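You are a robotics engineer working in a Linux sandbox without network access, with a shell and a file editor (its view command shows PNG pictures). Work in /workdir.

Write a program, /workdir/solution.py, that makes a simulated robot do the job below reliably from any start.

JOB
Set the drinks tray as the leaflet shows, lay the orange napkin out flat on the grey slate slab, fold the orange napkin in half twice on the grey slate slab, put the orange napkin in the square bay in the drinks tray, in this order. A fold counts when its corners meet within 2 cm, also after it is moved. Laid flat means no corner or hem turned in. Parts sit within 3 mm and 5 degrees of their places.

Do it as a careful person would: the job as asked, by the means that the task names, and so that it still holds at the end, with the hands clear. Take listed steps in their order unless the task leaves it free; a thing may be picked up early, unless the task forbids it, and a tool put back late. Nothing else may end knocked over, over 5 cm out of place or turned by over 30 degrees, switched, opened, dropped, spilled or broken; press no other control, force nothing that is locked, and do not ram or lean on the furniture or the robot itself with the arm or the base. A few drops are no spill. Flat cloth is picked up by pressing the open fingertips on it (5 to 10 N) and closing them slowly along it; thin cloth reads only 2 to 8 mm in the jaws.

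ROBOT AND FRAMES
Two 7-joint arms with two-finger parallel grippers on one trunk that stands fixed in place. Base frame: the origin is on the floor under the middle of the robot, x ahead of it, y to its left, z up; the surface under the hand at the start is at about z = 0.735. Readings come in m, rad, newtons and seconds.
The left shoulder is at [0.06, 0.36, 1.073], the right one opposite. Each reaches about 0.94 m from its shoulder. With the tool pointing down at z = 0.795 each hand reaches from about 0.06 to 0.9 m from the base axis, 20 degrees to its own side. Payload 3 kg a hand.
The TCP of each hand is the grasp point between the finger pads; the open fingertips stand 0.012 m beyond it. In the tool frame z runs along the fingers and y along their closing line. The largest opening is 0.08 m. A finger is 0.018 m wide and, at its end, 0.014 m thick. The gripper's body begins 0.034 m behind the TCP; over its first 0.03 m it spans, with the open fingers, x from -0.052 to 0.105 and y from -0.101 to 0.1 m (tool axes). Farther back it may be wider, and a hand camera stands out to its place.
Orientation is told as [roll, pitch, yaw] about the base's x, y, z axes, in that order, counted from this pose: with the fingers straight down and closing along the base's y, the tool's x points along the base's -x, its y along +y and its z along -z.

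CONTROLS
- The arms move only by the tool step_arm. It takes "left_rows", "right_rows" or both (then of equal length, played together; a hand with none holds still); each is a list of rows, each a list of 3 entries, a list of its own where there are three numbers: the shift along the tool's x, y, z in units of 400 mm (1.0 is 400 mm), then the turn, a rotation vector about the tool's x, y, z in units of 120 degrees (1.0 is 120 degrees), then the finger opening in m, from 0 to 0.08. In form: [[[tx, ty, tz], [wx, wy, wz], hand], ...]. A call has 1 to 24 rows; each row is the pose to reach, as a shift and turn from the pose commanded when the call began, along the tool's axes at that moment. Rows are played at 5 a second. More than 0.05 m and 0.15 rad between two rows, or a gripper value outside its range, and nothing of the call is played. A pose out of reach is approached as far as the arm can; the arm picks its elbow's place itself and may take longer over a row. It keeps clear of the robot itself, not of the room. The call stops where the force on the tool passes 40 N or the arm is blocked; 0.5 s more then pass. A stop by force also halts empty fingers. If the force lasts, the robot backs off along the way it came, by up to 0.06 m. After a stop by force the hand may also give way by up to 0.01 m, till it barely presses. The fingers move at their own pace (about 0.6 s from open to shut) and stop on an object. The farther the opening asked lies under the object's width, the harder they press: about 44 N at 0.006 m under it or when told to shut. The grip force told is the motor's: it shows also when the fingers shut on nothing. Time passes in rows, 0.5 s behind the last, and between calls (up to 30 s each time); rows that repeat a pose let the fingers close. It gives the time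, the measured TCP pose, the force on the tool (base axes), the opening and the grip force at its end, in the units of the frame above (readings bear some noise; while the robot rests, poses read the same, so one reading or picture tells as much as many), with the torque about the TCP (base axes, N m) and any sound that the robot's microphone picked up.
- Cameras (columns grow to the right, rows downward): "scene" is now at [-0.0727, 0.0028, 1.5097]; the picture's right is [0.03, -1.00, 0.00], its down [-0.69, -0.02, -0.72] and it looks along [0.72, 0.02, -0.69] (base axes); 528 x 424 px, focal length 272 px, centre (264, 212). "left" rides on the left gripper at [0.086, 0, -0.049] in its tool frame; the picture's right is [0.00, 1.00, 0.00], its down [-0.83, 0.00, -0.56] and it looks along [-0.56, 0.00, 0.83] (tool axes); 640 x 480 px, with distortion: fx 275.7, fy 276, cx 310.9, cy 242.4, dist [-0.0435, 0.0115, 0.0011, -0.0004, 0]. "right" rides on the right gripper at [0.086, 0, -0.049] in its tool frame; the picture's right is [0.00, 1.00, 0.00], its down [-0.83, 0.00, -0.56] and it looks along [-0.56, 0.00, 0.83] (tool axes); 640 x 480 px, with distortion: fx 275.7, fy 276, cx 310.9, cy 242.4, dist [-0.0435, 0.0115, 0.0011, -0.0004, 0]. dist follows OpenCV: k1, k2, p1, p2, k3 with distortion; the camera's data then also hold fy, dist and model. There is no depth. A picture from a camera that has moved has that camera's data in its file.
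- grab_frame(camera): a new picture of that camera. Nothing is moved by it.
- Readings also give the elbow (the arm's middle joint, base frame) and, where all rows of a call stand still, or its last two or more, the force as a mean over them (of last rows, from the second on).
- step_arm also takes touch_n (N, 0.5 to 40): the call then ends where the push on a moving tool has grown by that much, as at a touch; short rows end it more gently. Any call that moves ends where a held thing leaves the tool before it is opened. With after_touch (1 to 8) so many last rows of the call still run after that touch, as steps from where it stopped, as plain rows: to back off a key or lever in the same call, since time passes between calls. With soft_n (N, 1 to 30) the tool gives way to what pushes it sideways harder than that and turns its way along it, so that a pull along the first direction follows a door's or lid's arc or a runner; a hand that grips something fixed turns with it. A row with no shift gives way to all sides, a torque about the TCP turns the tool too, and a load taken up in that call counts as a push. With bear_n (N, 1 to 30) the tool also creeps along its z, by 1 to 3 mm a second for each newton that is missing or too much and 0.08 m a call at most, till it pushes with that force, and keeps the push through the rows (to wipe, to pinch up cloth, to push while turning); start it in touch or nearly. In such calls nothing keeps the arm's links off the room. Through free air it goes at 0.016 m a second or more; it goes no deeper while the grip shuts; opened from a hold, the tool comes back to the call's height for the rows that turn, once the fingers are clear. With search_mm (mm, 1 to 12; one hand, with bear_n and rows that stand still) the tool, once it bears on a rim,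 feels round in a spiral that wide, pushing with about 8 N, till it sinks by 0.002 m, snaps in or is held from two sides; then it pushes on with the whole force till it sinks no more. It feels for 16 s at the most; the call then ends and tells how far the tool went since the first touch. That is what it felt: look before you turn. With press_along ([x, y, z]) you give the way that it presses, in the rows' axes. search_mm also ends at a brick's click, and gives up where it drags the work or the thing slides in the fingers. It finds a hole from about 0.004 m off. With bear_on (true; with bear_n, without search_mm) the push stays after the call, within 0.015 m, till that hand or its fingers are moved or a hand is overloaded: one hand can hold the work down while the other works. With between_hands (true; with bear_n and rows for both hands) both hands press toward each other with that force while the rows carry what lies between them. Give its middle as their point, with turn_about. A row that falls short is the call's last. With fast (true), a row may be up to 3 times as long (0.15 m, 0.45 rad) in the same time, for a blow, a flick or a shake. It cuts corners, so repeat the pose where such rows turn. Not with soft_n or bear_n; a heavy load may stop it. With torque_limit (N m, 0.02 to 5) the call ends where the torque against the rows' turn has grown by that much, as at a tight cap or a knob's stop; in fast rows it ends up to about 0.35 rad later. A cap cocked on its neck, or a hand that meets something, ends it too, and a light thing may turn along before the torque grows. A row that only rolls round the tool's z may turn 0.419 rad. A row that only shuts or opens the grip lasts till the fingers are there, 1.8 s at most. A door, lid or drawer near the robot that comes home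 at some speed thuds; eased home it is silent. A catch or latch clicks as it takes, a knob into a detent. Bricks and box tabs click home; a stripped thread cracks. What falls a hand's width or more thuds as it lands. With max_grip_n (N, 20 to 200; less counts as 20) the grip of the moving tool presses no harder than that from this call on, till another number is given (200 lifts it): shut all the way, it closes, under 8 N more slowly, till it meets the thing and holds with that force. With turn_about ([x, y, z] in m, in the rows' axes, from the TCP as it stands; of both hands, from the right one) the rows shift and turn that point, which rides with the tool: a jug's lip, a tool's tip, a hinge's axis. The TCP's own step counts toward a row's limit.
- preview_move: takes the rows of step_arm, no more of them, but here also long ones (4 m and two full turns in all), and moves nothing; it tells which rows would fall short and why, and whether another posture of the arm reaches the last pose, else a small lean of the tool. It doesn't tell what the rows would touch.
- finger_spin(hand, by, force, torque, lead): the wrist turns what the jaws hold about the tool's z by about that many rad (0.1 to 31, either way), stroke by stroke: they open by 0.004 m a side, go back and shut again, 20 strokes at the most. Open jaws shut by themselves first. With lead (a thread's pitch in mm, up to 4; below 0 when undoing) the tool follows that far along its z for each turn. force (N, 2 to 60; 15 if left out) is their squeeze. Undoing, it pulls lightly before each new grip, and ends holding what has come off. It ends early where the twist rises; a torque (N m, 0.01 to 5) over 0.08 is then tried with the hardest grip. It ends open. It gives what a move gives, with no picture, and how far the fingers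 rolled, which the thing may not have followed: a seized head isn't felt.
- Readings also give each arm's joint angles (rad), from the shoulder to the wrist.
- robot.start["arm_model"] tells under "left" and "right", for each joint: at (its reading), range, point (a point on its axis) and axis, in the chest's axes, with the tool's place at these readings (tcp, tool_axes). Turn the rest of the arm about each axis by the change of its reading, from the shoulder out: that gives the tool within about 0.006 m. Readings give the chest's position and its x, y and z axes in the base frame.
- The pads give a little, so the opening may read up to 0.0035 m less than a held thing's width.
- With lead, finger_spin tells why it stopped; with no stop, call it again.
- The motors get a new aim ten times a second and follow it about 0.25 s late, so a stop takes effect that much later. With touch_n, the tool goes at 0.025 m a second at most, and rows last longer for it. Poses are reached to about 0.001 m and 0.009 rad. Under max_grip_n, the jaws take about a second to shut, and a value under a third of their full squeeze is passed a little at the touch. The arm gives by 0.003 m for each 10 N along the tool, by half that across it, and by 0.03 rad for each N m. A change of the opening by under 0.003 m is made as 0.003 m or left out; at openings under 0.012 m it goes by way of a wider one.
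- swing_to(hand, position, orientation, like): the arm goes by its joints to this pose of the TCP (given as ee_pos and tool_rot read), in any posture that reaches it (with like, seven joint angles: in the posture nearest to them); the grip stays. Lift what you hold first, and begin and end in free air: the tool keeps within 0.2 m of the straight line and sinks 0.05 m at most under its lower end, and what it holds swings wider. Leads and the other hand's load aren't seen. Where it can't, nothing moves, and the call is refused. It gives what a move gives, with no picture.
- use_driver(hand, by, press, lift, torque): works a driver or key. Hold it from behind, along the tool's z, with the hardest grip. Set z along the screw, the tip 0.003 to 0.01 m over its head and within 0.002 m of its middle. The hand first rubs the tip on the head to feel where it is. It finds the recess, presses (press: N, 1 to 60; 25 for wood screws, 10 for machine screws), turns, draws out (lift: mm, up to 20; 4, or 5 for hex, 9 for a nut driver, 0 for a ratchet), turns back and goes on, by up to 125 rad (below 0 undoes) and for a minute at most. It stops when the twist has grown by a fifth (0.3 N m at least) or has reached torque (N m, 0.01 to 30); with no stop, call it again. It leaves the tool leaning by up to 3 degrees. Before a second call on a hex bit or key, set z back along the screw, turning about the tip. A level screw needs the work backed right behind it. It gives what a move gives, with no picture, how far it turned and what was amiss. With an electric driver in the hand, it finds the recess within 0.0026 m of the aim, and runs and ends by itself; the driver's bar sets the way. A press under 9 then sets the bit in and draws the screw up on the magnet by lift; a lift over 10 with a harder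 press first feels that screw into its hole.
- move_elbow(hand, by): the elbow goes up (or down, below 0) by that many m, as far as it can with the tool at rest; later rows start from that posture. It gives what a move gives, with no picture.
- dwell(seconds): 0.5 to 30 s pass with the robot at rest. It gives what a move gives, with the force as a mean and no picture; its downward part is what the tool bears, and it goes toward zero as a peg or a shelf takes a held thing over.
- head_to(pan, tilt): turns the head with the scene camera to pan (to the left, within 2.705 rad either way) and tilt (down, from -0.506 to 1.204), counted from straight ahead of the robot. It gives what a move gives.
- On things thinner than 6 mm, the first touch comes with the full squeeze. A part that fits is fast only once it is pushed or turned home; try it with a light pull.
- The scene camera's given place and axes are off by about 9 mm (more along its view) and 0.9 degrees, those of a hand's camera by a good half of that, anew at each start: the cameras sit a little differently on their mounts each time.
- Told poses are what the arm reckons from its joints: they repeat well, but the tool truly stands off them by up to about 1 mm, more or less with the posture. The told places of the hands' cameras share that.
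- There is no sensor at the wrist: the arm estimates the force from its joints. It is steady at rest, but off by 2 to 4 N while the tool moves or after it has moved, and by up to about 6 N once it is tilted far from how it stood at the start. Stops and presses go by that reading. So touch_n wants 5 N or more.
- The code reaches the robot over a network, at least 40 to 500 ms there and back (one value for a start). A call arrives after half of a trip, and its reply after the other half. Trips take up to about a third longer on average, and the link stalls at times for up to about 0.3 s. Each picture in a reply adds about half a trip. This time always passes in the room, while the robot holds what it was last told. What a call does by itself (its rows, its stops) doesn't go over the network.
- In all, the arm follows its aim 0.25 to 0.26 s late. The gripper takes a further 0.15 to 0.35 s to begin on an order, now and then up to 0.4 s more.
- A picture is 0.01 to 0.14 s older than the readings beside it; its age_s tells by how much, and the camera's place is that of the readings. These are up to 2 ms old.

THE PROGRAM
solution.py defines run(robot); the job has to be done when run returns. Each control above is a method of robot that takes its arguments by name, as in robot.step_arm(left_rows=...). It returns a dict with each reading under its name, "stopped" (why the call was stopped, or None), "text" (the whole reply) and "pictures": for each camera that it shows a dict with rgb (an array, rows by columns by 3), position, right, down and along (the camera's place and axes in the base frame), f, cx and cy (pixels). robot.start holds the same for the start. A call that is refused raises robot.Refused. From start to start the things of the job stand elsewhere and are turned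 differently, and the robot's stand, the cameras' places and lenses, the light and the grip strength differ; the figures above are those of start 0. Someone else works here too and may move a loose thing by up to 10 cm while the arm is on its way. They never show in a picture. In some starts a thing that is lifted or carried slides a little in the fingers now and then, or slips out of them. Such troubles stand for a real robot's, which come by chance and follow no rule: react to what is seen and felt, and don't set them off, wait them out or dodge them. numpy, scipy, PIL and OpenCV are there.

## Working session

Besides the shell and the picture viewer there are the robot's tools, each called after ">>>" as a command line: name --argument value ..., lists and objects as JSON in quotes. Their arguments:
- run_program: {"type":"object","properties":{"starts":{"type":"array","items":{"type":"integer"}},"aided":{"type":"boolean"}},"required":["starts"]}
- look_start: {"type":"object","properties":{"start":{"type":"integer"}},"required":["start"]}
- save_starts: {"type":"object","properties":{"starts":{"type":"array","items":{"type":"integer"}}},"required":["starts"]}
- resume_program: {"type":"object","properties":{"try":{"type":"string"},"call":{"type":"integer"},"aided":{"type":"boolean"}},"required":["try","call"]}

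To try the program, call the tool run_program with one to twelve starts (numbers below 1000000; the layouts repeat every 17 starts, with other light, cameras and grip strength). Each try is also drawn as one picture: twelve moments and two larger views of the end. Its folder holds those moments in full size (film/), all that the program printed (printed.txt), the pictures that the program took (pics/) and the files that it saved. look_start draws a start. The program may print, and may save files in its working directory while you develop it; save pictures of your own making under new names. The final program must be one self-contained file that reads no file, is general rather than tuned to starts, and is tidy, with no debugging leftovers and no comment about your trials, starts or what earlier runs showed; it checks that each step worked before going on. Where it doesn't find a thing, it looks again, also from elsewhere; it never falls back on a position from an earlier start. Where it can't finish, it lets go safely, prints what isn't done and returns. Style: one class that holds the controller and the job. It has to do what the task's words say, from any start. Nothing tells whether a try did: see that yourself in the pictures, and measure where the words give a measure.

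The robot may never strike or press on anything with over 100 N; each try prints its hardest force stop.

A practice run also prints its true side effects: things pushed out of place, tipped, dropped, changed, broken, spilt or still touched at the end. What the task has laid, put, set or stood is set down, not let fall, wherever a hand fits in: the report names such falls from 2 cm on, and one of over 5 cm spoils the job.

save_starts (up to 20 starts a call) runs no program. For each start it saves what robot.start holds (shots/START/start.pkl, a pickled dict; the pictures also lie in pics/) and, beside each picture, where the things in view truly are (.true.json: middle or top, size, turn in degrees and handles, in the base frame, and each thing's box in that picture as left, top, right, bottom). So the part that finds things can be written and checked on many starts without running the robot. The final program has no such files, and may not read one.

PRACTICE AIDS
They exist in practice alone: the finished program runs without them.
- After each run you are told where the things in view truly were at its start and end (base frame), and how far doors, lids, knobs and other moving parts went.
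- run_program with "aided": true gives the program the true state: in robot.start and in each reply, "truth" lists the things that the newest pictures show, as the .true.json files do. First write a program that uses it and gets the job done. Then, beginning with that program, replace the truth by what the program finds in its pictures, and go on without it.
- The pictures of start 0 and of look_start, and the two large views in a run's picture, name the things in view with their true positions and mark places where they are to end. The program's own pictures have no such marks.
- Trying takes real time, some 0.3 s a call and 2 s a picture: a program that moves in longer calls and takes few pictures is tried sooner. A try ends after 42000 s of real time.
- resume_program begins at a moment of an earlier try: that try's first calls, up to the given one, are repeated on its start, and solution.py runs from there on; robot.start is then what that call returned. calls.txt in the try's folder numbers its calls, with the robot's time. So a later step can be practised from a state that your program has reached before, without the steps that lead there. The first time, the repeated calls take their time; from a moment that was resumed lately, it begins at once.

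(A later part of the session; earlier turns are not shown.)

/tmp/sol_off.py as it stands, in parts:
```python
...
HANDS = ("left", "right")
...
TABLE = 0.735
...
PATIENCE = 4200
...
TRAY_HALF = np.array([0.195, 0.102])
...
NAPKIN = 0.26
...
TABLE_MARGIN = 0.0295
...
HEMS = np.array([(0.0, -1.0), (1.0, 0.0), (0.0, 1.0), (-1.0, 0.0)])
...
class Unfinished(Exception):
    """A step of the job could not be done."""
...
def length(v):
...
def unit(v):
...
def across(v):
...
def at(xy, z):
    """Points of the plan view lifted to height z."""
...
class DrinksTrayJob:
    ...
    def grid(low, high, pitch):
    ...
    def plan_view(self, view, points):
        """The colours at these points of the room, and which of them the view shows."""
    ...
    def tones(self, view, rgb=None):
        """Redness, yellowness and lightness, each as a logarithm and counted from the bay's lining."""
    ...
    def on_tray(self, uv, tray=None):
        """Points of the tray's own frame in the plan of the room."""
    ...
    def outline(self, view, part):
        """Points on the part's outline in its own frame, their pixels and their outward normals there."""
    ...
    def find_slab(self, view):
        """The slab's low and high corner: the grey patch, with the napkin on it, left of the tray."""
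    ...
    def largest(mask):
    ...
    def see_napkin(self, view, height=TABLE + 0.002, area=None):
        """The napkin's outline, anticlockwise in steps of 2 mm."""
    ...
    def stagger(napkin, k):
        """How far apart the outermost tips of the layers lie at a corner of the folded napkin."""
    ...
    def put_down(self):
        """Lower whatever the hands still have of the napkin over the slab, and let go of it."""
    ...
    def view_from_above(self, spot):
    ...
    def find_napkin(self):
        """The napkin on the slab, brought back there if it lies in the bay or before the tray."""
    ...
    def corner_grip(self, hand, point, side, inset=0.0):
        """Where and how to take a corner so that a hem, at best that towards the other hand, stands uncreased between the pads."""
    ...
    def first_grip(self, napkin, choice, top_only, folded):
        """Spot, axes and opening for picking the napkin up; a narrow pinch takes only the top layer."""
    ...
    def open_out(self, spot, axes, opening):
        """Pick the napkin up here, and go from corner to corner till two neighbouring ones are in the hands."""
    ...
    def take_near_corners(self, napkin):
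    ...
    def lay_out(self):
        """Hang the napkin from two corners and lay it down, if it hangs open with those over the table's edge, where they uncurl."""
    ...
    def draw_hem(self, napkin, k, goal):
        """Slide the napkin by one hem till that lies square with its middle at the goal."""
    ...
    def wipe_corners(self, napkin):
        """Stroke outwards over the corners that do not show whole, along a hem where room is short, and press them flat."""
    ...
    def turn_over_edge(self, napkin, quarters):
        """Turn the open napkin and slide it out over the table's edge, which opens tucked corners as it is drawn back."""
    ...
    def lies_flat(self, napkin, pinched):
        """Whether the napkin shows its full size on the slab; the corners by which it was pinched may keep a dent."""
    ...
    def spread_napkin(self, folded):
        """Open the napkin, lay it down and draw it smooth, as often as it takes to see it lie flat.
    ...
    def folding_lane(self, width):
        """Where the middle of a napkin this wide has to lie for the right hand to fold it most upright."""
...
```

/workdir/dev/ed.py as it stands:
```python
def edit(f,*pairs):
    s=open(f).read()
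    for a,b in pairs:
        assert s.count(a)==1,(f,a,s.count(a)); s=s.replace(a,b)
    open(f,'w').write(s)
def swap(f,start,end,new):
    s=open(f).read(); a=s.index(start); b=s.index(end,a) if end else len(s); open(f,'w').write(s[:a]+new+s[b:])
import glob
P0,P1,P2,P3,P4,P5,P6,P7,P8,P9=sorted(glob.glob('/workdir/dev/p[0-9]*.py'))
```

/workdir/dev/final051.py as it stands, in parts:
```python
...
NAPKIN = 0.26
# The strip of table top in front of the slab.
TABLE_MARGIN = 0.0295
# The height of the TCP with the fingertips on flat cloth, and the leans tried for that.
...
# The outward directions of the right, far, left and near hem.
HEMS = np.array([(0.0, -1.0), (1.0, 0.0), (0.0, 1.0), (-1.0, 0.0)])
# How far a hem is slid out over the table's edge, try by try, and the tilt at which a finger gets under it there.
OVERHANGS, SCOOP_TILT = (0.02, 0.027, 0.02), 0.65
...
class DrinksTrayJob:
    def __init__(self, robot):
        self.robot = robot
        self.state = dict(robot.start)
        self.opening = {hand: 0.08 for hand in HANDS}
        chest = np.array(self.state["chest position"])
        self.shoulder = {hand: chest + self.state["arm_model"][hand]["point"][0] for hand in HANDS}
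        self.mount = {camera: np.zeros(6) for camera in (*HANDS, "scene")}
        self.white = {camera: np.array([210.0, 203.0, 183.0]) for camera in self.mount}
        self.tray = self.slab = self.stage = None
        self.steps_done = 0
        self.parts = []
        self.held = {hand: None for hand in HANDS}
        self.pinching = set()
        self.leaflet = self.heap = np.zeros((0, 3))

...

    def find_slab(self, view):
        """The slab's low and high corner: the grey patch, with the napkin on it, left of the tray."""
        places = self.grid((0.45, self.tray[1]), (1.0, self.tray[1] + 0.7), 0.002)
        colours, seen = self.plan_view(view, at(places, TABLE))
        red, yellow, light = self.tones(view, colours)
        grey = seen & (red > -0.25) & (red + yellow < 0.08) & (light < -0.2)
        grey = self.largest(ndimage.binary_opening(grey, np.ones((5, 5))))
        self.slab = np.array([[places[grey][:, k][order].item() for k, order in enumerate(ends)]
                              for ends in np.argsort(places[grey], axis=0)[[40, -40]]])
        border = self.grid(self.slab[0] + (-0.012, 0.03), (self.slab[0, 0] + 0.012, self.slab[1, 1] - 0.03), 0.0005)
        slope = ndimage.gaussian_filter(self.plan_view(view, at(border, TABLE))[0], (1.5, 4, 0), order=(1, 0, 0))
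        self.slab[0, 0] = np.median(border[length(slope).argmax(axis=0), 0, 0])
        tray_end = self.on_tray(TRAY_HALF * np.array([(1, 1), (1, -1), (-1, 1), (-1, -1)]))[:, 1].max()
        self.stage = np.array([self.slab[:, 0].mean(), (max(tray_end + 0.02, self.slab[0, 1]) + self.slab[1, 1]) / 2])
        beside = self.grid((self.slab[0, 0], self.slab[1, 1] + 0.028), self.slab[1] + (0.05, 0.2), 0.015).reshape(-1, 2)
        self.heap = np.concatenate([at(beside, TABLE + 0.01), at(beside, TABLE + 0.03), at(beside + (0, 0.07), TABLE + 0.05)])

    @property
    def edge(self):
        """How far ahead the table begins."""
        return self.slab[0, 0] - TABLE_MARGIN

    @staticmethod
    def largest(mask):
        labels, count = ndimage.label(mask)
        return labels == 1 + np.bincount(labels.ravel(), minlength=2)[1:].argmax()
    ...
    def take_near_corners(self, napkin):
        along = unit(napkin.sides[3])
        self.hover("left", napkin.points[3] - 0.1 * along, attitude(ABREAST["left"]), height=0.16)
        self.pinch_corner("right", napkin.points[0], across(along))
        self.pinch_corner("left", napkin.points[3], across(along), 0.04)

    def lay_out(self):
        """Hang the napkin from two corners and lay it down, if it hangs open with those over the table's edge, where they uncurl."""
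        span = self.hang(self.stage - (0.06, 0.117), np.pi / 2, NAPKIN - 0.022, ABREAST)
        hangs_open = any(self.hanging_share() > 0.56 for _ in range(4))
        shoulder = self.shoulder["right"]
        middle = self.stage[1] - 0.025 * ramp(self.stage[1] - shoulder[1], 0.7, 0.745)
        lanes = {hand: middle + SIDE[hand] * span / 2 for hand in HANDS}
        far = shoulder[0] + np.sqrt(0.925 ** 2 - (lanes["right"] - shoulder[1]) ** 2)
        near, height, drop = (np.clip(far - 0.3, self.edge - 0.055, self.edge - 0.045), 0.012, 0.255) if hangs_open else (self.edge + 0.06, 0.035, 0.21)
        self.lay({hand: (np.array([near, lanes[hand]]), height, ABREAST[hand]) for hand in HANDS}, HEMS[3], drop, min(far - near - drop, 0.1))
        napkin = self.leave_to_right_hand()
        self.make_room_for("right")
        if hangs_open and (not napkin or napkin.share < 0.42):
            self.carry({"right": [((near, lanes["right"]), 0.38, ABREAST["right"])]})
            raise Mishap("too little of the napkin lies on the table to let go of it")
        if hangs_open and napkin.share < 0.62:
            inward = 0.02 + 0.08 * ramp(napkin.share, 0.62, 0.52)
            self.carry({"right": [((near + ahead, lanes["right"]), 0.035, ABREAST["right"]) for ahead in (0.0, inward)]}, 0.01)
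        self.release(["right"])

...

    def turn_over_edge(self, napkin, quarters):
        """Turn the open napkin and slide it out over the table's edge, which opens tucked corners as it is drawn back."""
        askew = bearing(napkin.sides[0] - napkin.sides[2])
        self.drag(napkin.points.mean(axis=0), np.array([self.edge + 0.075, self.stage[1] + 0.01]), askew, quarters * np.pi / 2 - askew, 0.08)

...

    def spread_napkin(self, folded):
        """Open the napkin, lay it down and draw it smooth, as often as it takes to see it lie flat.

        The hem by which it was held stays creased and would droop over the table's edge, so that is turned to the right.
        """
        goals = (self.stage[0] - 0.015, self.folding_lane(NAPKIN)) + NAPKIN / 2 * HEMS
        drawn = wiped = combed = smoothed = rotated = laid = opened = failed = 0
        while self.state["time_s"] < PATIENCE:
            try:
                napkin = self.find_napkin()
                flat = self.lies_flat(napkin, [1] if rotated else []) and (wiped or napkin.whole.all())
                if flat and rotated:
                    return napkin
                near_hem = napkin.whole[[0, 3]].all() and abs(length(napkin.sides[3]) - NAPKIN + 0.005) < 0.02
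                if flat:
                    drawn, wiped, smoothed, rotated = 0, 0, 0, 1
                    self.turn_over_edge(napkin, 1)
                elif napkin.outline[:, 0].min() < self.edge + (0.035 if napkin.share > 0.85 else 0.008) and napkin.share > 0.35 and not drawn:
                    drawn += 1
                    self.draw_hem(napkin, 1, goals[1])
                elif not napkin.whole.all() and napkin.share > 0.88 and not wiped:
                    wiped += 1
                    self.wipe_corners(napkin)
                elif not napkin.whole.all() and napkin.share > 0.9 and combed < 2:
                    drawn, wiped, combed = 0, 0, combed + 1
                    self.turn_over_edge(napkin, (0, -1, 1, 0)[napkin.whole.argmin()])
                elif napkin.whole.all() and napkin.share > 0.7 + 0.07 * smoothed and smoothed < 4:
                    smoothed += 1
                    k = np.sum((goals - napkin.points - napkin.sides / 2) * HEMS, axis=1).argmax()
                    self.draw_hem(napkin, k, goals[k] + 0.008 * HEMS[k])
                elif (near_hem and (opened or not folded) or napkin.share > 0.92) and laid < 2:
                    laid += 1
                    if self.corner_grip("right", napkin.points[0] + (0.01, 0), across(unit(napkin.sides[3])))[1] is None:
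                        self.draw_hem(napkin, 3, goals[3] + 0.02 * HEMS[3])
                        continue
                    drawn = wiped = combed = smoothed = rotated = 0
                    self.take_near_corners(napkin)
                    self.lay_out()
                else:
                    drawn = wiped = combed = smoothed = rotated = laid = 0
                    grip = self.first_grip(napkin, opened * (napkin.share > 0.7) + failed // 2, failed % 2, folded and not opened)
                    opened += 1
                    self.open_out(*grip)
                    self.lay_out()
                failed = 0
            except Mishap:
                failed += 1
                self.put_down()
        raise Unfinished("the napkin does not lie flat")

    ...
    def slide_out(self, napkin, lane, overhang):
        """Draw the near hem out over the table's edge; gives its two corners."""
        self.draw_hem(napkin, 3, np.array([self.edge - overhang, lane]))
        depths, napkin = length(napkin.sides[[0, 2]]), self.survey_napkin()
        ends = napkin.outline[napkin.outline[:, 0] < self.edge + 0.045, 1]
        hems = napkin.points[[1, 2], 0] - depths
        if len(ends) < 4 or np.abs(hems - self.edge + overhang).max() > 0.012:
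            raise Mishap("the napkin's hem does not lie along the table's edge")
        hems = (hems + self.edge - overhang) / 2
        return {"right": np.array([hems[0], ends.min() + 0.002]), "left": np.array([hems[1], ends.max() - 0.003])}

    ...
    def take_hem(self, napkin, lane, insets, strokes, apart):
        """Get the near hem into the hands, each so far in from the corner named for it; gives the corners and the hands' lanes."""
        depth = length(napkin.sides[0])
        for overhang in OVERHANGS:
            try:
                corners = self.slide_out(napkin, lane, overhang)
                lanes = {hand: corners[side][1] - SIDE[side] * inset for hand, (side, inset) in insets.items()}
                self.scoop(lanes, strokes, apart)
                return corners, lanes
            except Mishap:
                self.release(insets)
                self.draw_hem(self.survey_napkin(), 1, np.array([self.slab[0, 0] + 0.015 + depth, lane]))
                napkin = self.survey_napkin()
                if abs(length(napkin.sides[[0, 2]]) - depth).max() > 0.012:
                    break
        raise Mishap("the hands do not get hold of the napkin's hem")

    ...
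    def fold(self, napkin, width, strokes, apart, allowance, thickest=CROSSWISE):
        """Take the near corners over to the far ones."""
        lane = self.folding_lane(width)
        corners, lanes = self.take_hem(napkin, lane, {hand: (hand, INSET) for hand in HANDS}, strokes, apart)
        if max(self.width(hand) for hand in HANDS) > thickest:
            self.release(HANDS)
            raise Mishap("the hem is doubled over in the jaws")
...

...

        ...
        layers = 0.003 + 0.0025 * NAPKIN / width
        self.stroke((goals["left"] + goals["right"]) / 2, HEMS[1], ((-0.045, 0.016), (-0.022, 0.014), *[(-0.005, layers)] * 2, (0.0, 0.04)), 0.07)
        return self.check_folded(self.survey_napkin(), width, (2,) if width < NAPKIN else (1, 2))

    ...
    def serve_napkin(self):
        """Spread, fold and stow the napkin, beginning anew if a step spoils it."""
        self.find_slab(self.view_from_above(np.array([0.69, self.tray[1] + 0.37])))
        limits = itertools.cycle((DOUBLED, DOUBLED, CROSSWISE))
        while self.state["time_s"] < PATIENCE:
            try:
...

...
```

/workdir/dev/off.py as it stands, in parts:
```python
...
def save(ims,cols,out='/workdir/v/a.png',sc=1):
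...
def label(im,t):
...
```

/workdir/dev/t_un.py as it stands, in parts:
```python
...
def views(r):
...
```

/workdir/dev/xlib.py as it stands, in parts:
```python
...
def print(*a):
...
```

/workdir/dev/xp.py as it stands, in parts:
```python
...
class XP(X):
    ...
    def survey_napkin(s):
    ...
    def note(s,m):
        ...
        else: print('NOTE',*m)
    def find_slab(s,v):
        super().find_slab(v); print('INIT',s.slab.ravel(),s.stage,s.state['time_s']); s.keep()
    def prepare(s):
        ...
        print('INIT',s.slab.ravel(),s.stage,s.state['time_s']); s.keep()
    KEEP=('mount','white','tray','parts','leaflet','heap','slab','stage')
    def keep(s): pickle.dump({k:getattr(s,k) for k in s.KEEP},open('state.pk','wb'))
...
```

View /workdir/v/a.png

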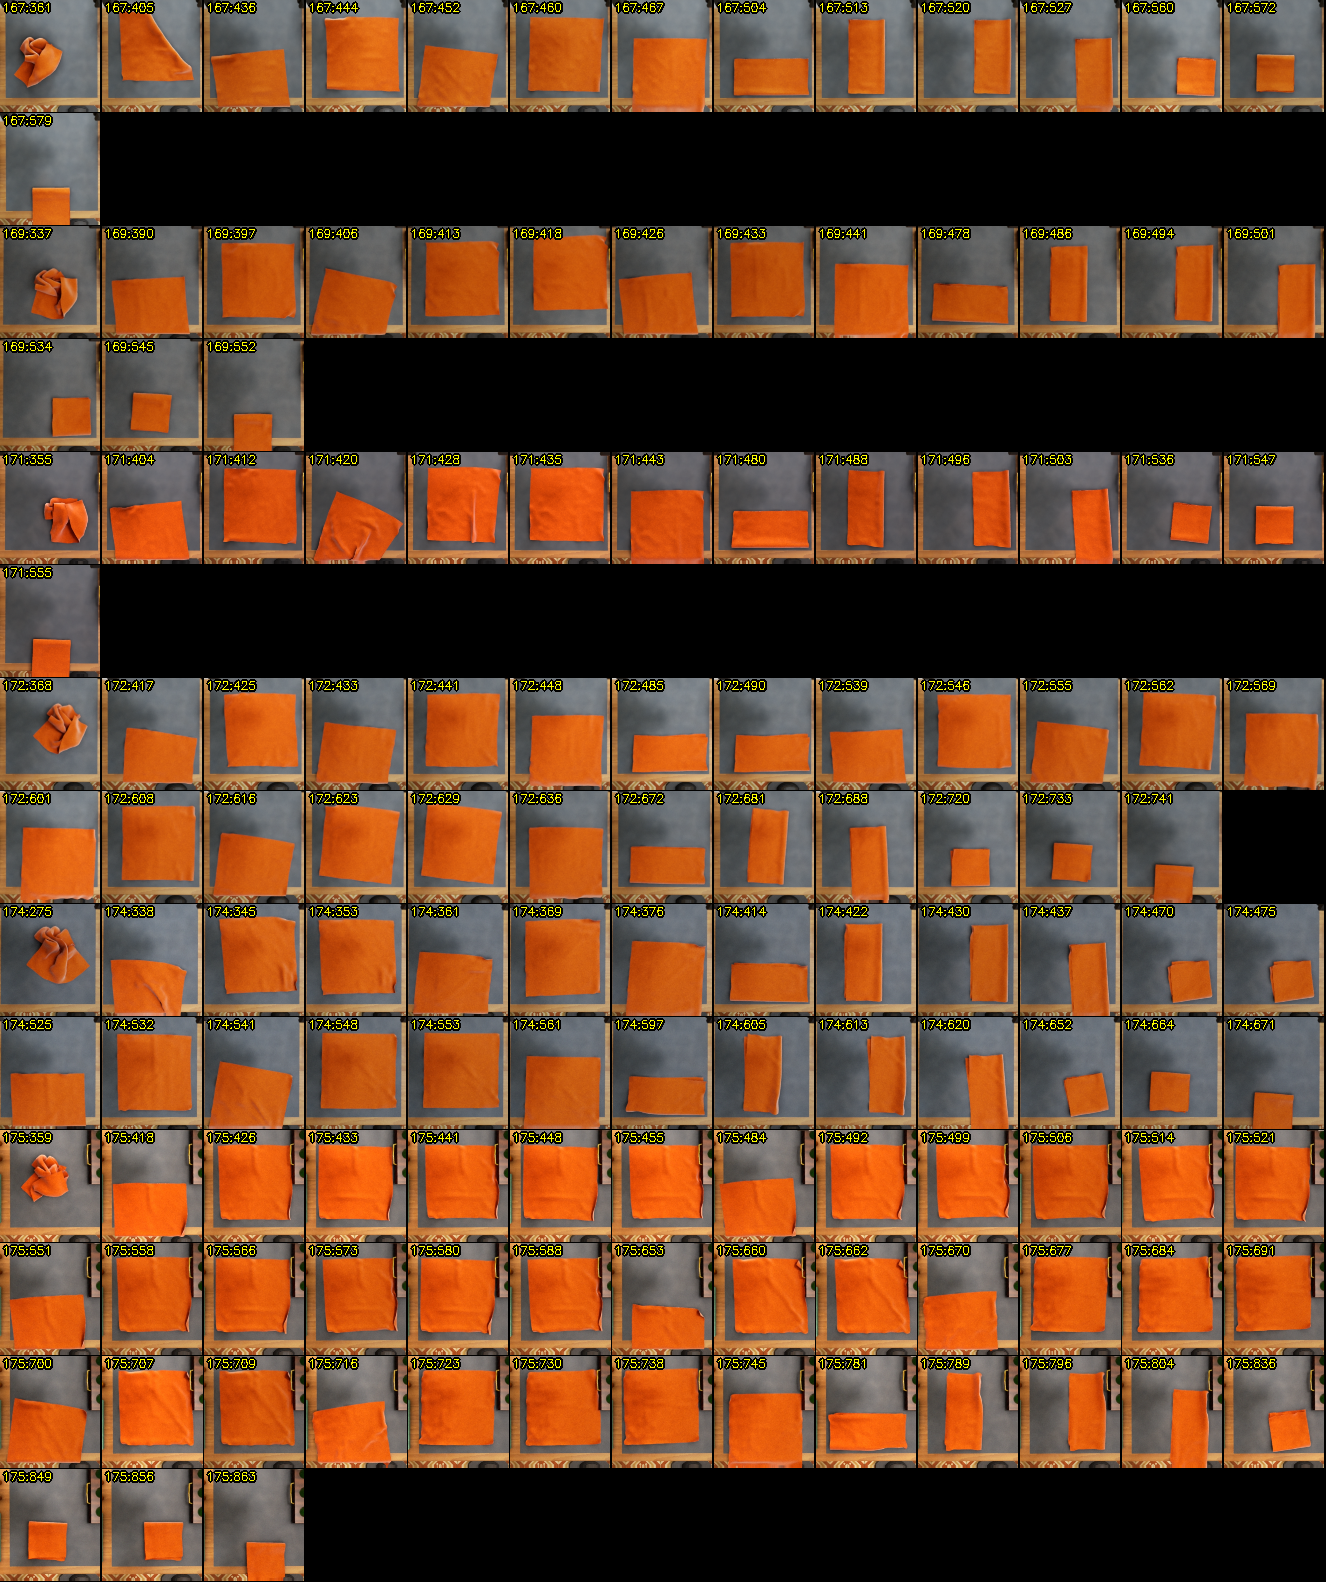

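```bash
cd /workdir; cat > dev/t_un2.py <<'EOF'
exec(open('/workdir/dev/t_un.py').read().split("if __name__")[0])
ims=[]
for a in sys.argv[1:]:
    s,*ns=a.split(':'); r=sorted(glob.glob(f'/workdir/runs/*start{s}'))[-1]; j,vs=views(r)
    for n,v in vs:
        if n in ns:
            y=v.origin[1]; g=j.grid((0.52,y-0.18),(0.88,y+0.18),0.001)
            ims.append(label(j.plan_view(v,at(g,TABLE+0.002))[0][::-1,::-1],s+':'+n))
save(ims,4)
EOF
python3 dev/t_un2.py 175:426:455:492:660:691:738:781:836 172:441:485 174:369:470
```

```text
(no output)
```

View /workdir/v/a.png

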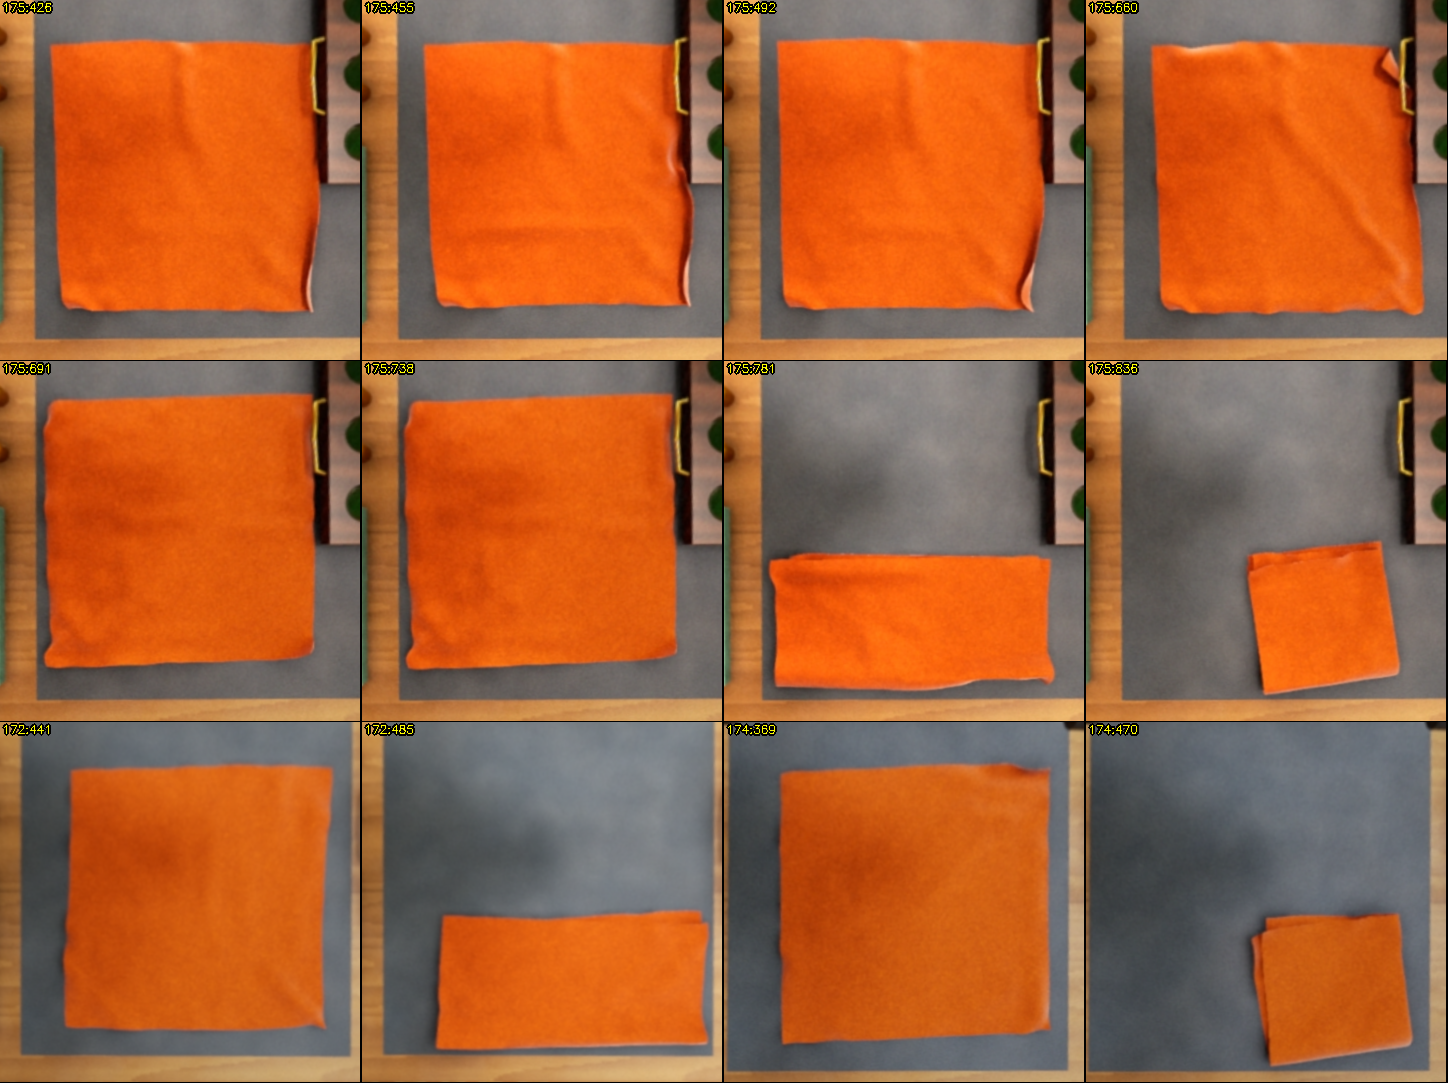

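```bash
cd /workdir; grep -h "^INIT" runs/050_*/log.txt runs/049_*/log.txt | cut -c1-80 | head -24; cat > dev/t_un3.py <<'EOF'
exec(open('/workdir/dev/t_un.py').read().split("if __name__")[0])
TR={175:(0.797,0.003,90),172:(0.768,-0.121,89),174:(0.787,-0.091,-95),171:(0.784,-0.059,-89),169:(0.787,-0.064,-86)}
for s in map(int,sys.argv[1:]):
    r=sorted(glob.glob(f'/workdir/runs/*start{s}'))[-1]; j,vs=views(r); j.tray=np.array(TR[s])*[1,1,np.pi/180]
    j.find_slab(vs[0][1]); print(s,j.slab.ravel())
    for n,v in vs[1:]:
        k=j.see_napkin(v)
        fr=cv2.boxPoints(cv2.minAreaRect(k.outline.astype(np.float32)))
        print(n,f'{k.share:.2f}',k.whole.astype(int),np.round(length(k.sides)*1e3).astype(int),round(length(k.sides).sum()*1e3),np.round(length(k.points[:,None]-fr).min(axis=1)*1e3).astype(int),np.round(k.points[:,1]*1e3).astype(int), [round(j.stagger(k,c)*1e3) for c in (1,2)] if k.share<0.56 else '')
EOF
python3 dev/t_un3.py 175 172 | head -70
```

```text
INIT [0.539 0.146 0.898 0.478] [0.7185 0.3183] 492.5
INIT [0.54   0.0973 0.898  0.4293] [0.719  0.2633] 563.3
INIT [0.5405 0.146  0.898  0.478 ] [0.7192 0.3274] 435.2
INIT [0.5415 0.1488 0.9    0.4788] [0.7207 0.3138] 444.7
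INIT [0.54  0.149 0.898 0.479] [0.719  0.3499] 530.8
INIT [0.5395 0.1977 0.898  0.5277] [0.7187 0.3894] 562.8
INIT [0.5395 0.0959 0.898  0.4279] [0.7187 0.2947] 487.1
INIT [0.54   0.1474 0.898  0.4774] [0.719  0.3511] 525.4
INIT [0.54   0.1465 0.898  0.4765] [0.719  0.3398] 699.1
INIT [0.54   0.1474 0.898  0.4774] [0.719  0.3231] 503.2
INIT [0.5415 0.1463 0.9    0.4763] [0.7207 0.3149] 436.7
INIT [0.541  0.0472 0.9    0.3772] [0.7205 0.2306] 452.3
INIT [0.5395 0.0961 0.898  0.4261] [0.7187 0.2939] 423.4
INIT [0.5405 0.1458 0.898  0.4778] [0.7192 0.3503] 509.9
INIT [0.54  0.147 0.898 0.479] [0.719  0.3421] 603.7
INIT [0.539  0.1465 0.898  0.4785] [0.7185 0.3232] 450.9
INIT [0.54  0.148 0.898 0.48 ] [0.719  0.3177] 555.2
INIT [0.54   0.0472 0.898  0.3772] [0.719  0.2317] 388.9
INIT [0.539  0.0473 0.896  0.3773] [0.7175 0.2463] 594.1
INIT [0.54   0.1476 0.898  0.4796] [0.719  0.3136] 462.9
INIT [0.54   0.1464 0.898  0.4764] [0.719  0.3171] 563.7
INIT [0.5405 0.147  0.898  0.477 ] [0.7192 0.3437] 487.9
175 [0.5405 0.155  0.902  0.489 ]
359 0.28 [0 0 0 1] [105 102 138 147] 492 [63 44 20 25] [306 288 380 451] [35, 42]
418 0.73 [0 1 1 1] [183 262 182 240] 867 [23  8  5  8] [240 223 486 479] 
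426 1.04 [1 1 1 1] [266 258 262 248] 1033 [10 12  5 15] [214 215 473 461] 
433 1.05 [1 1 1 1] [262 262 261 251] 1036 [13 11  3 11] [226 219 480 477] 
441 1.01 [1 1 1 1] [261 248 260 248] 1017 [ 8 21  4 14] [203 216 464 451] 
448 1.05 [1 1 1 1] [262 264 261 248] 1035 [14 10  3 14] [229 216 480 476] 
455 1.00 [1 1 1 1] [259 248 260 249] 1017 [ 7 21  4 14] [199 216 464 449] 
484 0.77 [0 1 1 1] [203 264 183 242] 892 [19  7  8 19] [242 242 505 484] 
492 1.04 [1 1 1 1] [265 258 264 243] 1030 [14 12  5 12] [220 216 474 463] 
499 0.99 [1 1 1 1] [258 242 263 246] 1009 [10 23  3 11] [199 216 459 445] 
506 1.04 [1 1 1 1] [264 264 264 244] 1035 [17  9  3 12] [225 220 484 468] 
514 1.00 [1 1 1 1] [260 251 260 249] 1020 [ 7 16  3 11] [194 216 466 442] 
521 1.04 [1 1 1 1] [261 266 262 247] 1036 [15  9  2 10] [232 216 482 479] 
551 0.72 [1 1 1 1] [190 264 173 241] 868 [19  7 10 15] [233 228 491 475] 
558 1.04 [1 1 1 1] [266 260 260 247] 1033 [11 11  5 14] [214 216 475 461] 
566 1.04 [1 1 1 1] [264 262 260 249] 1036 [15 11  3 12] [230 220 482 479] 
573 1.00 [1 1 1 1] [261 250 258 251] 1020 [ 7 17  3 12] [197 216 466 448] 
580 1.04 [1 1 1 1] [264 263 260 249] 1036 [13  9  3 13] [230 215 478 478] 
588 1.00 [1 1 1 1] [260 251 258 251] 1020 [ 7 16  3 12] [198 215 466 449] 
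653 0.57 [1 0 1 1] [140 234 157 258] 789 [ 4 31  4  2] [197 218 452 454] 
660 1.03 [1 1 1 1] [264 238 262 258] 1022 [ 5 29  4 18] [192 224 461 450] 
662 1.03 [1 1 1 1] [267 237 263 256] 1022 [ 5 29  3 18] [193 225 461 448] 
670 0.77 [1 1 1 1] [202 260 181 258] 901 [ 1  4 24 11] [239 242 500 497] 
677 1.06 [1 1 1 1] [259 256 261 263] 1040 [16  7 15  5] [227 216 472 491] 
684 1.03 [1 1 1 1] [264 239 261 267] 1032 [ 8 17 20  5] [200 217 456 468] 
691 1.07 [1 1 1 1] [259 260 265 264] 1047 [13  4 13  4] [216 216 476 480] 
700 0.82 [1 1 1 1] [181 258 227 264] 929 [33 18  3  2] [238 219 473 502] 
707 1.04 [1 0 1 1] [264 246 260 261] 1032 [ 4 23  3 15] [201 224 470 462] 
709 1.04 [1 0 1 1] [266 245 260 260] 1031 [ 4 25  3 15] [202 226 470 461] 
716 0.78 [1 1 1 1] [214 258 175 260] 907 [ 3  3 17 28] [227 248 503 487] 
723 1.06 [1 1 1 1] [260 258 262 265] 1045 [12  5 14  5] [224 215 473 490] 
730 1.04 [1 0 1 1] [262 243 261 268] 1034 [ 7 15 19  5] [200 217 460 468] 
738 1.07 [1 1 1 1] [260 260 265 266] 1051 [11  3 13  3] [215 217 477 481] 
745 0.95 [1 1 1 1] [240 251 237 262] 989 [ 5  8 12  2] [209 211 462 471] 
781 0.54 [1 1 1 1] [123 279 128 271] 801 [11  8  8 11] [203 202 481 474] [8, 4]
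789 0.54 [1 1 1 1] [269 122 278 128] 797 [12 13  8  7] [296 295 418 425] [10, 4]
796 0.54 [1 1 1 1] [277 119 275 125] 796 [10 16 10  9] [221 228 347 346] [2, 4]
804 0.49 [1 1 1 1] [249 119 256 129] 754 [ 9 14  5  1] [222 219 338 352] [4, 4]
836 0.29 [1 1 1 1] [133 133 139 135] 539 [6 7 6 3] [215 232 364 348] [6, 4]
849 0.29 [1 1 1 1] [135 137 136 132] 540 [7 5 4 7] [293 283 420 425] [4, 6]
856 0.29 [1 1 1 1] [133 141 135 132] 540 [7 3 3 5] [239 233 373 371] [4, 4]
863 0.24 [1 1 1 1] [110 137 113 132] 492 [4 6 3 7] [235 234 371 367] [6, 6]
172 [0.545 0.089 0.994 0.431]
368 0.36 [0 1 0 1] [ 85 290  87 276] 737 [ 2  6  2 20] [ 97 102 391 373] [2, 2]
417 0.67 [1 1 1 1] [153 252 194 246] 844 [24 19  5 10] [115 100 349 361] 
425 1.00 [1 1 1 1] [257 255 260 252] 1025 [ 3 15  8 11] [102 111 366 354] 
433 0.78 [1 1 1 1] [187 257 215 254] 912 [30  3 10  4] [147 117 371 400] 
441 1.01 [1 1 1 1] [258 260 255 259] 1032 [10  3 13  6] [115 108 368 374] 
448 0.91 [1 1 1 1] [236 257 235 256] 984 [ 9  4 12  3] [110 102 358 366] 
485 0.53 [1 1 1 1] [132 256 134 267] 789 [ 8  9 11  4] [ 97 102 358 364] [21, 4]
490 0.53 [1 1 1 1] [132 254 135 267] 789 [ 7  9 12  4] [ 97 103 357 364] [22, 6]
539 0.71 [1 1 1 1] [188 259 179 255] 880 [ 1  6  3 14] [119 130 388 374] 
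546 1.04 [1 1 1 1] [259 260 257 262] 1038 [8 8 4 8] [107 109 369 369] 
555 0.80 [1 1 1 1] [187 256 216 256] 915 [28  9  5  3] [146 123 378 401] 
562 1.03 [1 1 1 1] [265 258 260 255] 1038 [8 6 7 5] [122 105 363 377] 
569 0.95 [1 1 1 1] [242 253 244 251] 990 [14  7  6  1] [114 106 359 366] 
601 0.93 [1 0 1 1] [233 252 241 259] 985 [11 12  4  2] [107 105 357 365] 
608 1.04 [1 1 1 1] [265 258 262 256] 1041 [8 7 5 3] [111 109 367 367] 
616 0.82 [1 1 1 1] [185 262 223 258] 928 [33 12  7  3] [145 115 374 403] 
623 1.03 [1 1 0 1] [260 266 250 260] 1036 [ 3  6 15  9] [134 105 370 392] 
629 1.04 [1 1 1 1] [261 263 259 260] 1042 [ 4  6  7 10] [134 105 366 392] 
636 0.95 [1 1 1 1] [235 264 240 257] 996 [6 8 6 6] [109 105 369 366] 
672 0.53 [1 1 1 1] [129 259 130 267] 786 [5 9 7 3] [109 110 370 376] [8, 8]
681 0.53 [1 1 1 1] [261 129 260 129] 780 [3 5 6 6] [193 173 302 321] [6, 6]
688 0.48 [1 1 1 1] [244 129 237 125] 735 [7 4 5 7] [185 190 319 310] [4, 6]
720 0.36 [1 1 0 0] [ 86 288  87 274] 734 [ 2  7  1 20] [ 96 101 389 370] [2, 2]
733 0.28 [0 1 1 1] [123 137 132 139] 531 [10  4  4  3] [186 179 316 325] [4, 4]
741 0.22 [1 1 1 1] [ 98 137 108 136] 479 [7 7 4 1] [186 180 316 322] [6, 8]
```

```bash
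cd /workdir; mkdir -p dev/bak051; cp dev/p[0-9]*.py dev/bak051/; python3 - <<'EOF'
exec(open('/workdir/dev/ed.py').read())
edit(P0,("# The strip of table top in front of the slab.\nTABLE_MARGIN = 0.0295","# The slab's depth, and that of the strip of table top in front of it.\nSLAB_DEPTH, TABLE_MARGIN = 0.36, 0.0295"),
 ("HEMS = np.array([(0.0, -1.0), (1.0, 0.0), (0.0, 1.0), (-1.0, 0.0)])","HEMS = np.array([(0.0, -1.0), (1.0, 0.0), (0.0, 1.0), (-1.0, 0.0)])\nRIGHT, FAR, LEFT, NEAR = range(4)"),
 ("self.tray = self.slab = self.stage = None","self.tray = self.slab = self.stage = self.lanes = None"))
swap(P7,"    def find_slab(self, view):","    @property",'''    def see_slab(self, view):
        """The slab's low and high corner: the grey patch, with the napkin on it, left of the tray."""
        places = self.grid((0.45, self.tray[1]), (1.0, self.tray[1] + 0.7), 0.002)
        colours, seen = self.plan_view(view, at(places, TABLE))
        red, yellow, light = self.tones(view, colours)
        grey = seen & (red > -0.25) & (red + yellow < 0.08) & (light < -0.2)
        grey = places[self.largest(ndimage.binary_opening(grey, np.ones((5, 5))))]
        if len(grey) < 5000:
            return None
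        low, high = np.sort(grey, axis=0)[[40, -40]]
        border = self.grid(low + (-0.012, 0.03), (low[0] + 0.012, high[1] - 0.03), 0.0005)
        slope = ndimage.gaussian_filter(self.plan_view(view, at(border, TABLE))[0], (1.5, 4, 0), order=(1, 0, 0))
        low[0] = np.median(border[length(slope).argmax(axis=0), 0, 0])
        return np.array([low, (min(high[0], low[0] + SLAB_DEPTH), high[1])]) if np.all(high - low > NAPKIN + 0.02) else None

    def find_slab(self):
        """Find the slab, the part of it that the tray leaves free, and what to keep clear of beside it."""
        for aside in (0.37, 0.3, 0.44):
            self.slab = self.see_slab(self.view_from_above(np.array([0.69, self.tray[1] + aside])))
            if self.slab is not None:
                break
        else:
            raise Unfinished("the slab is not found")
        tray_end = self.on_tray(TRAY_HALF * np.array([(1, 1), (1, -1), (-1, 1), (-1, -1)]))[:, 1].max()
        self.lanes = np.array([max(tray_end + 0.02, self.slab[0, 1]), self.slab[1, 1]]) - 0.005
        self.stage = np.array([self.slab[:, 0].mean(), self.lanes.mean() + 0.005])
        beside = self.grid((self.slab[0, 0], self.slab[1, 1] + 0.028), self.slab[1] + (0.05, 0.2), 0.015).reshape(-1, 2)
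        self.heap = np.concatenate([at(beside, TABLE + 0.01), at(beside, TABLE + 0.03), at(beside + (0, 0.07), TABLE + 0.05)])

''')
edit(P9,("        self.find_slab(self.view_from_above(np.array([0.69, self.tray[1] + 0.37])))\n","        self.find_slab()\n"),
 ("self.draw_hem(napkin, 3, np.array([self.edge - overhang, lane]))","self.draw_hem(napkin, NEAR, np.array([self.edge - overhang, lane]))"),
 ("self.draw_hem(self.survey_napkin(), 1, ","self.draw_hem(self.survey_napkin(), FAR, "),
 ("/ 2, HEMS[1], ((-0.045","/ 2, HEMS[FAR], ((-0.045"))
edit(P8,("for hand in HANDS}, HEMS[3], drop","for hand in HANDS}, HEMS[NEAR], drop"))
swap(P8,"    def spread_napkin(self, folded):",None,'''    def spread_napkin(self, folded):
        """Open the napkin, lay it down and draw it smooth, as often as it takes to see it lie flat.

        The hem by which it was held stays creased and would droop over the table's edge, so that is turned to the right.
        """
        lane = np.clip(self.folding_lane(NAPKIN), *(self.lanes + (NAPKIN / 2, -NAPKIN / 2)))
        goals = (self.stage[0] - 0.015, lane) + NAPKIN / 2 * HEMS
        drawn = wiped = combed = smoothed = laid = opened = failed = girth = 0
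        creased = [NEAR]
        while self.state["time_s"] < PATIENCE:
            try:
                napkin = self.find_napkin()
                flat = self.lies_flat(napkin, [1] if creased[-1] == RIGHT else []) and (wiped or napkin.whole.all())
                if flat and RIGHT in creased and creased[-1] in (RIGHT, NEAR):
                    return napkin
                sides = length(napkin.sides)
                near_hem = napkin.whole[[0, 3]].all() and abs(sides[NEAR] - NAPKIN + 0.005) < 0.02
                # A side that drawing does not lengthen ends in a hem that is curled up.
                if smoothed > 1 and sides.sum() < girth + 0.004 and napkin.whole.all() and combed < 2:
                    napkin.whole[[sides.argmin(), sides.argmin() - 3]] = False
                girth = sides.sum()
                if flat:
                    drawn = wiped = smoothed = 0
                    self.turn_over_edge(napkin, -1 if creased[-1] == FAR else 1, creased)
                elif napkin.outline[:, 0].min() < self.edge + (0.035 if napkin.share > 0.85 else 0.008) and napkin.share > 0.35 and not drawn:
                    drawn += 1
                    self.draw_hem(napkin, FAR, goals[FAR])
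                elif not napkin.whole.all() and napkin.share > 0.88 and not wiped:
                    wiped += 1
                    self.wipe_corners(napkin)
                elif not napkin.whole.all() and napkin.share > 0.9 and combed < 2:
                    drawn, wiped, smoothed, combed = 0, 0, 0, combed + 1
                    self.turn_over_edge(napkin, (0, -1, 1, 0)[napkin.whole.argmin()], creased)
                elif napkin.whole.all() and napkin.share > 0.7 + 0.07 * smoothed and smoothed < 4:
                    smoothed += 1
                    k = np.sum((goals - napkin.points - napkin.sides / 2) * HEMS, axis=1).argmax()
                    x, y = goals[k] + 0.008 * HEMS[k]
                    self.draw_hem(napkin, k, np.array([x, np.clip(y, *self.lanes)]))
                elif (near_hem and (opened or not folded) or napkin.share > 0.92) and laid < 2:
                    laid += 1
                    if self.corner_grip("right", napkin.points[0] + (0.01, 0), across(unit(napkin.sides[NEAR])))[1] is None:
                        self.draw_hem(napkin, NEAR, goals[NEAR] + 0.02 * HEMS[NEAR])
                        continue
                    drawn, wiped, combed, smoothed, creased = 0, 0, 0, 0, [NEAR]
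                    self.take_near_corners(napkin)
                    self.lay_out()
                else:
                    drawn, wiped, combed, smoothed, laid, creased = 0, 0, 0, 0, 0, [NEAR]
                    grip = self.first_grip(napkin, opened * (napkin.share > 0.7) + failed // 2, failed % 2, folded and not opened)
                    opened += 1
                    self.open_out(*grip)
                    self.lay_out()
                failed = 0
            except Mishap as mishap:
                self.note(mishap)
                failed += 1
                self.put_down()
        raise Unfinished("the napkin does not lie flat")
''')
edit(P8,('''    def turn_over_edge(self, napkin, quarters):
        """Turn the open napkin and slide it out over the table's edge, which opens tucked corners as it is drawn back."""
''','''    def turn_over_edge(self, napkin, quarters, creased):
        """Turn the open napkin and slide it out over the table's edge, which opens tucked corners as it is drawn back.

        The side on which the creased hem comes to lie is added to the list of those where it has been.
        """
        creased.append((creased[-1] + quarters) % 4)
'''),
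("along = unit(napkin.sides[3])","along = unit(napkin.sides[NEAR])"))
edit('/workdir/dev/xp.py',("""    def find_slab(s,v):
        super().find_slab(v);""","""    def find_slab(s):
        super().find_slab();"""),("'slab','stage')","'slab','stage','lanes')"))
EOF
sed -n 1,60p dev/mock.py
```

```text
# smoke test: python3 dev/mock.py top1.pkl top2.pkl ... (textures advance at every release); runs solution.run with set_tray skipped
import sys,os,pickle,glob,numpy as np,cv2
files=[os.path.abspath(f) for f in sys.argv[1:]]
exec(compile(open('/workdir/solution.py').read(),'/workdir/solution.py','exec'))
os.system('rm -rf /tmp/mock; mkdir -p /tmp/mock'); os.chdir('/tmp/mock')
D=[pickle.load(open(f,'rb')) for f in files]
def rays(self, view, pixels):
    matrix = np.array([[view.focal[0], 0, view.centre[0]], [0, view.focal[1], view.centre[1]], [0, 0, 1]])
    flat = cv2.undistortPoints(np.asarray(pixels, float).reshape(-1, 1, 2), matrix, view.dist)
    return unit(at(flat.reshape(np.shape(pixels)), 1.0) @ self.frame(view)[1].T)
class R:
    class Refused(Exception): pass
    def __init__(r):
        r.start=pickle.load(open('/workdir/shots/0/start.pkl','rb')); r.start['truth']=D[0]['truth']; r.s={k:v for k,v in r.start.items() if k!='pictures'}; r.j=DrinksTrayJob(r); r.k=0; r.calls=0
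    def step_arm(r,left_rows=None,right_rows=None,**o):
        r.j.state=r.s; r.s['stopped']=None; r.s['text']=''; r.calls+=1; adv=False
        assert not(left_rows and right_rows) or len(left_rows)==len(right_rows)
        for h,rows in (('left',left_rows),('right',right_rows)):
            if not rows: continue
            assert len(rows)<=24; p,a=r.j.pose(h); lp,la=p,a; r.s['time_s']+=0.2*len(rows)+0.7
            for t,w,g in rows:
                q=p+a@np.array(t)*0.4; b=turned(a,np.array(w)*np.radians(120)); assert 0<=g<=0.08,g
                assert length(q-lp)<0.05 and length(turn_between(la,b))<0.15,(length(q-lp),length(turn_between(la,b))); lp,la=q,b
            if r.j.spare_reach(h,q,b)<-0.003: sys.stdout.write(f'short {h} {q}\n')
            q[2]=max(q[2],0.7485) if 'touch_n' in o else q[2]; r.s[h+'_ee_pos']=q.round(4).tolist(); r.s[h+'_tool_rot']=Rotation.from_matrix(b@FINGERS_DOWN).as_euler('xyz').round(3).tolist()
            adv|=h=='left' and (r.s[h+'_width']<0.01<g or 'bear_n' in o and g>0.05); r.s[h+'_width']=max(g,0.002)
        r.k=min(r.k+adv,len(D)-1); return dict(r.s)
    def swing_to(r,hand,position,orientation,like=(0,)*7):
        r.s[hand+'_ee_pos']=list(position); r.s[hand+'_tool_rot']=list(orientation); r.s[hand+'_joint angles']=list(like); r.s['stopped']=None; return dict(r.s)
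    def dwell(r,seconds): return dict(r.s)
    def grab_frame(r,camera):
        d=D[r.k]; j=r.j; j.mount=d['mount']
        if camera=='scene': return dict(pictures=r.start['pictures'],truth=d['truth'])
        j.state=d['st']; src=j.view_of(d['cam'],d['pic']); j.state=r.s; p,a=j.pose(camera)
        pic=dict(d['pic'],position=p+a@EYE,right=a@[0,1,0],down=a@[-0.83,0,-0.56],along=a@GAZE); v=j.view_of(camera,pic)
        ray=rays(j,v,np.stack(np.meshgrid(np.arange(640.),np.arange(480.)),-1)); o=j.frame(v)[0]
        pic['rgb']=j.sample(src.rgb,j.project(src,o+ray*((TABLE+0.002-o[2])/np.minimum(ray[...,2],-0.01))[...,None])).astype(np.uint8)
        return dict(pictures={camera:pic},truth=d['truth'])
def fake(s):
    for k in ('mount','white','tray'): setattr(s,k,D[0][k])
    s.parts=[p for p in D[0]['parts'] if p.seat is not None]
DrinksTrayJob.set_tray=fake
if os.environ.get('FLAT'): DrinksTrayJob.lies_flat=lambda s,n,p:True
if os.environ.get('SEE'): DrinksTrayJob.corner_below=lambda s,h,p,*a:s.look(h) and SimpleNamespace(point=np.array(p),meeting=np.array(p))
exec(os.environ.get('PATCH',''))
r=R(); run(r); sys.stdout.write(f'ok {r.calls} calls {r.s["time_s"]:.0f} s\n'); os.system(r"grep -v '^SHOT\|^pinch' log.txt | cut -c1-150 | head -${H:-14}")Traceback (most recent call last):
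  File "<stdin>", line 2, in <module>
  File "<string>", line 4, in edit
AssertionError: ('/workdir/dev/p0_head.py', 'self.tray = self.slab = self.stage = None', 0)
```

```bash
cd /workdir; for f in dev/p[0-9]*.py; do cmp -s $f dev/bak051/$(basename $f) || echo "changed $f"; done; cmp solution.py dev/final051.py && echo "solution.py = final051"; grep -n "self.stage = None" dev/p*.py; grep -n "find_slab\|KEEP" dev/xp.py
```

```text
solution.py = final051
dev/p1_motion.py:10:        self.tray = self.slab = self.stage = None
38:    def find_slab(s,v):
39:        super().find_slab(v); print('INIT',s.slab.ravel(),s.stage,s.state['time_s']); s.keep()
43:        s.tag='start'; s.find_slab(s.view_from_above(np.array([0.69,s.tray[1]+0.37])))
45:    KEEP=('mount','white','tray','parts','leaflet','heap','slab','stage')
46:    def keep(s): pickle.dump({k:getattr(s,k) for k in s.KEEP},open('state.pk','wb'))
```

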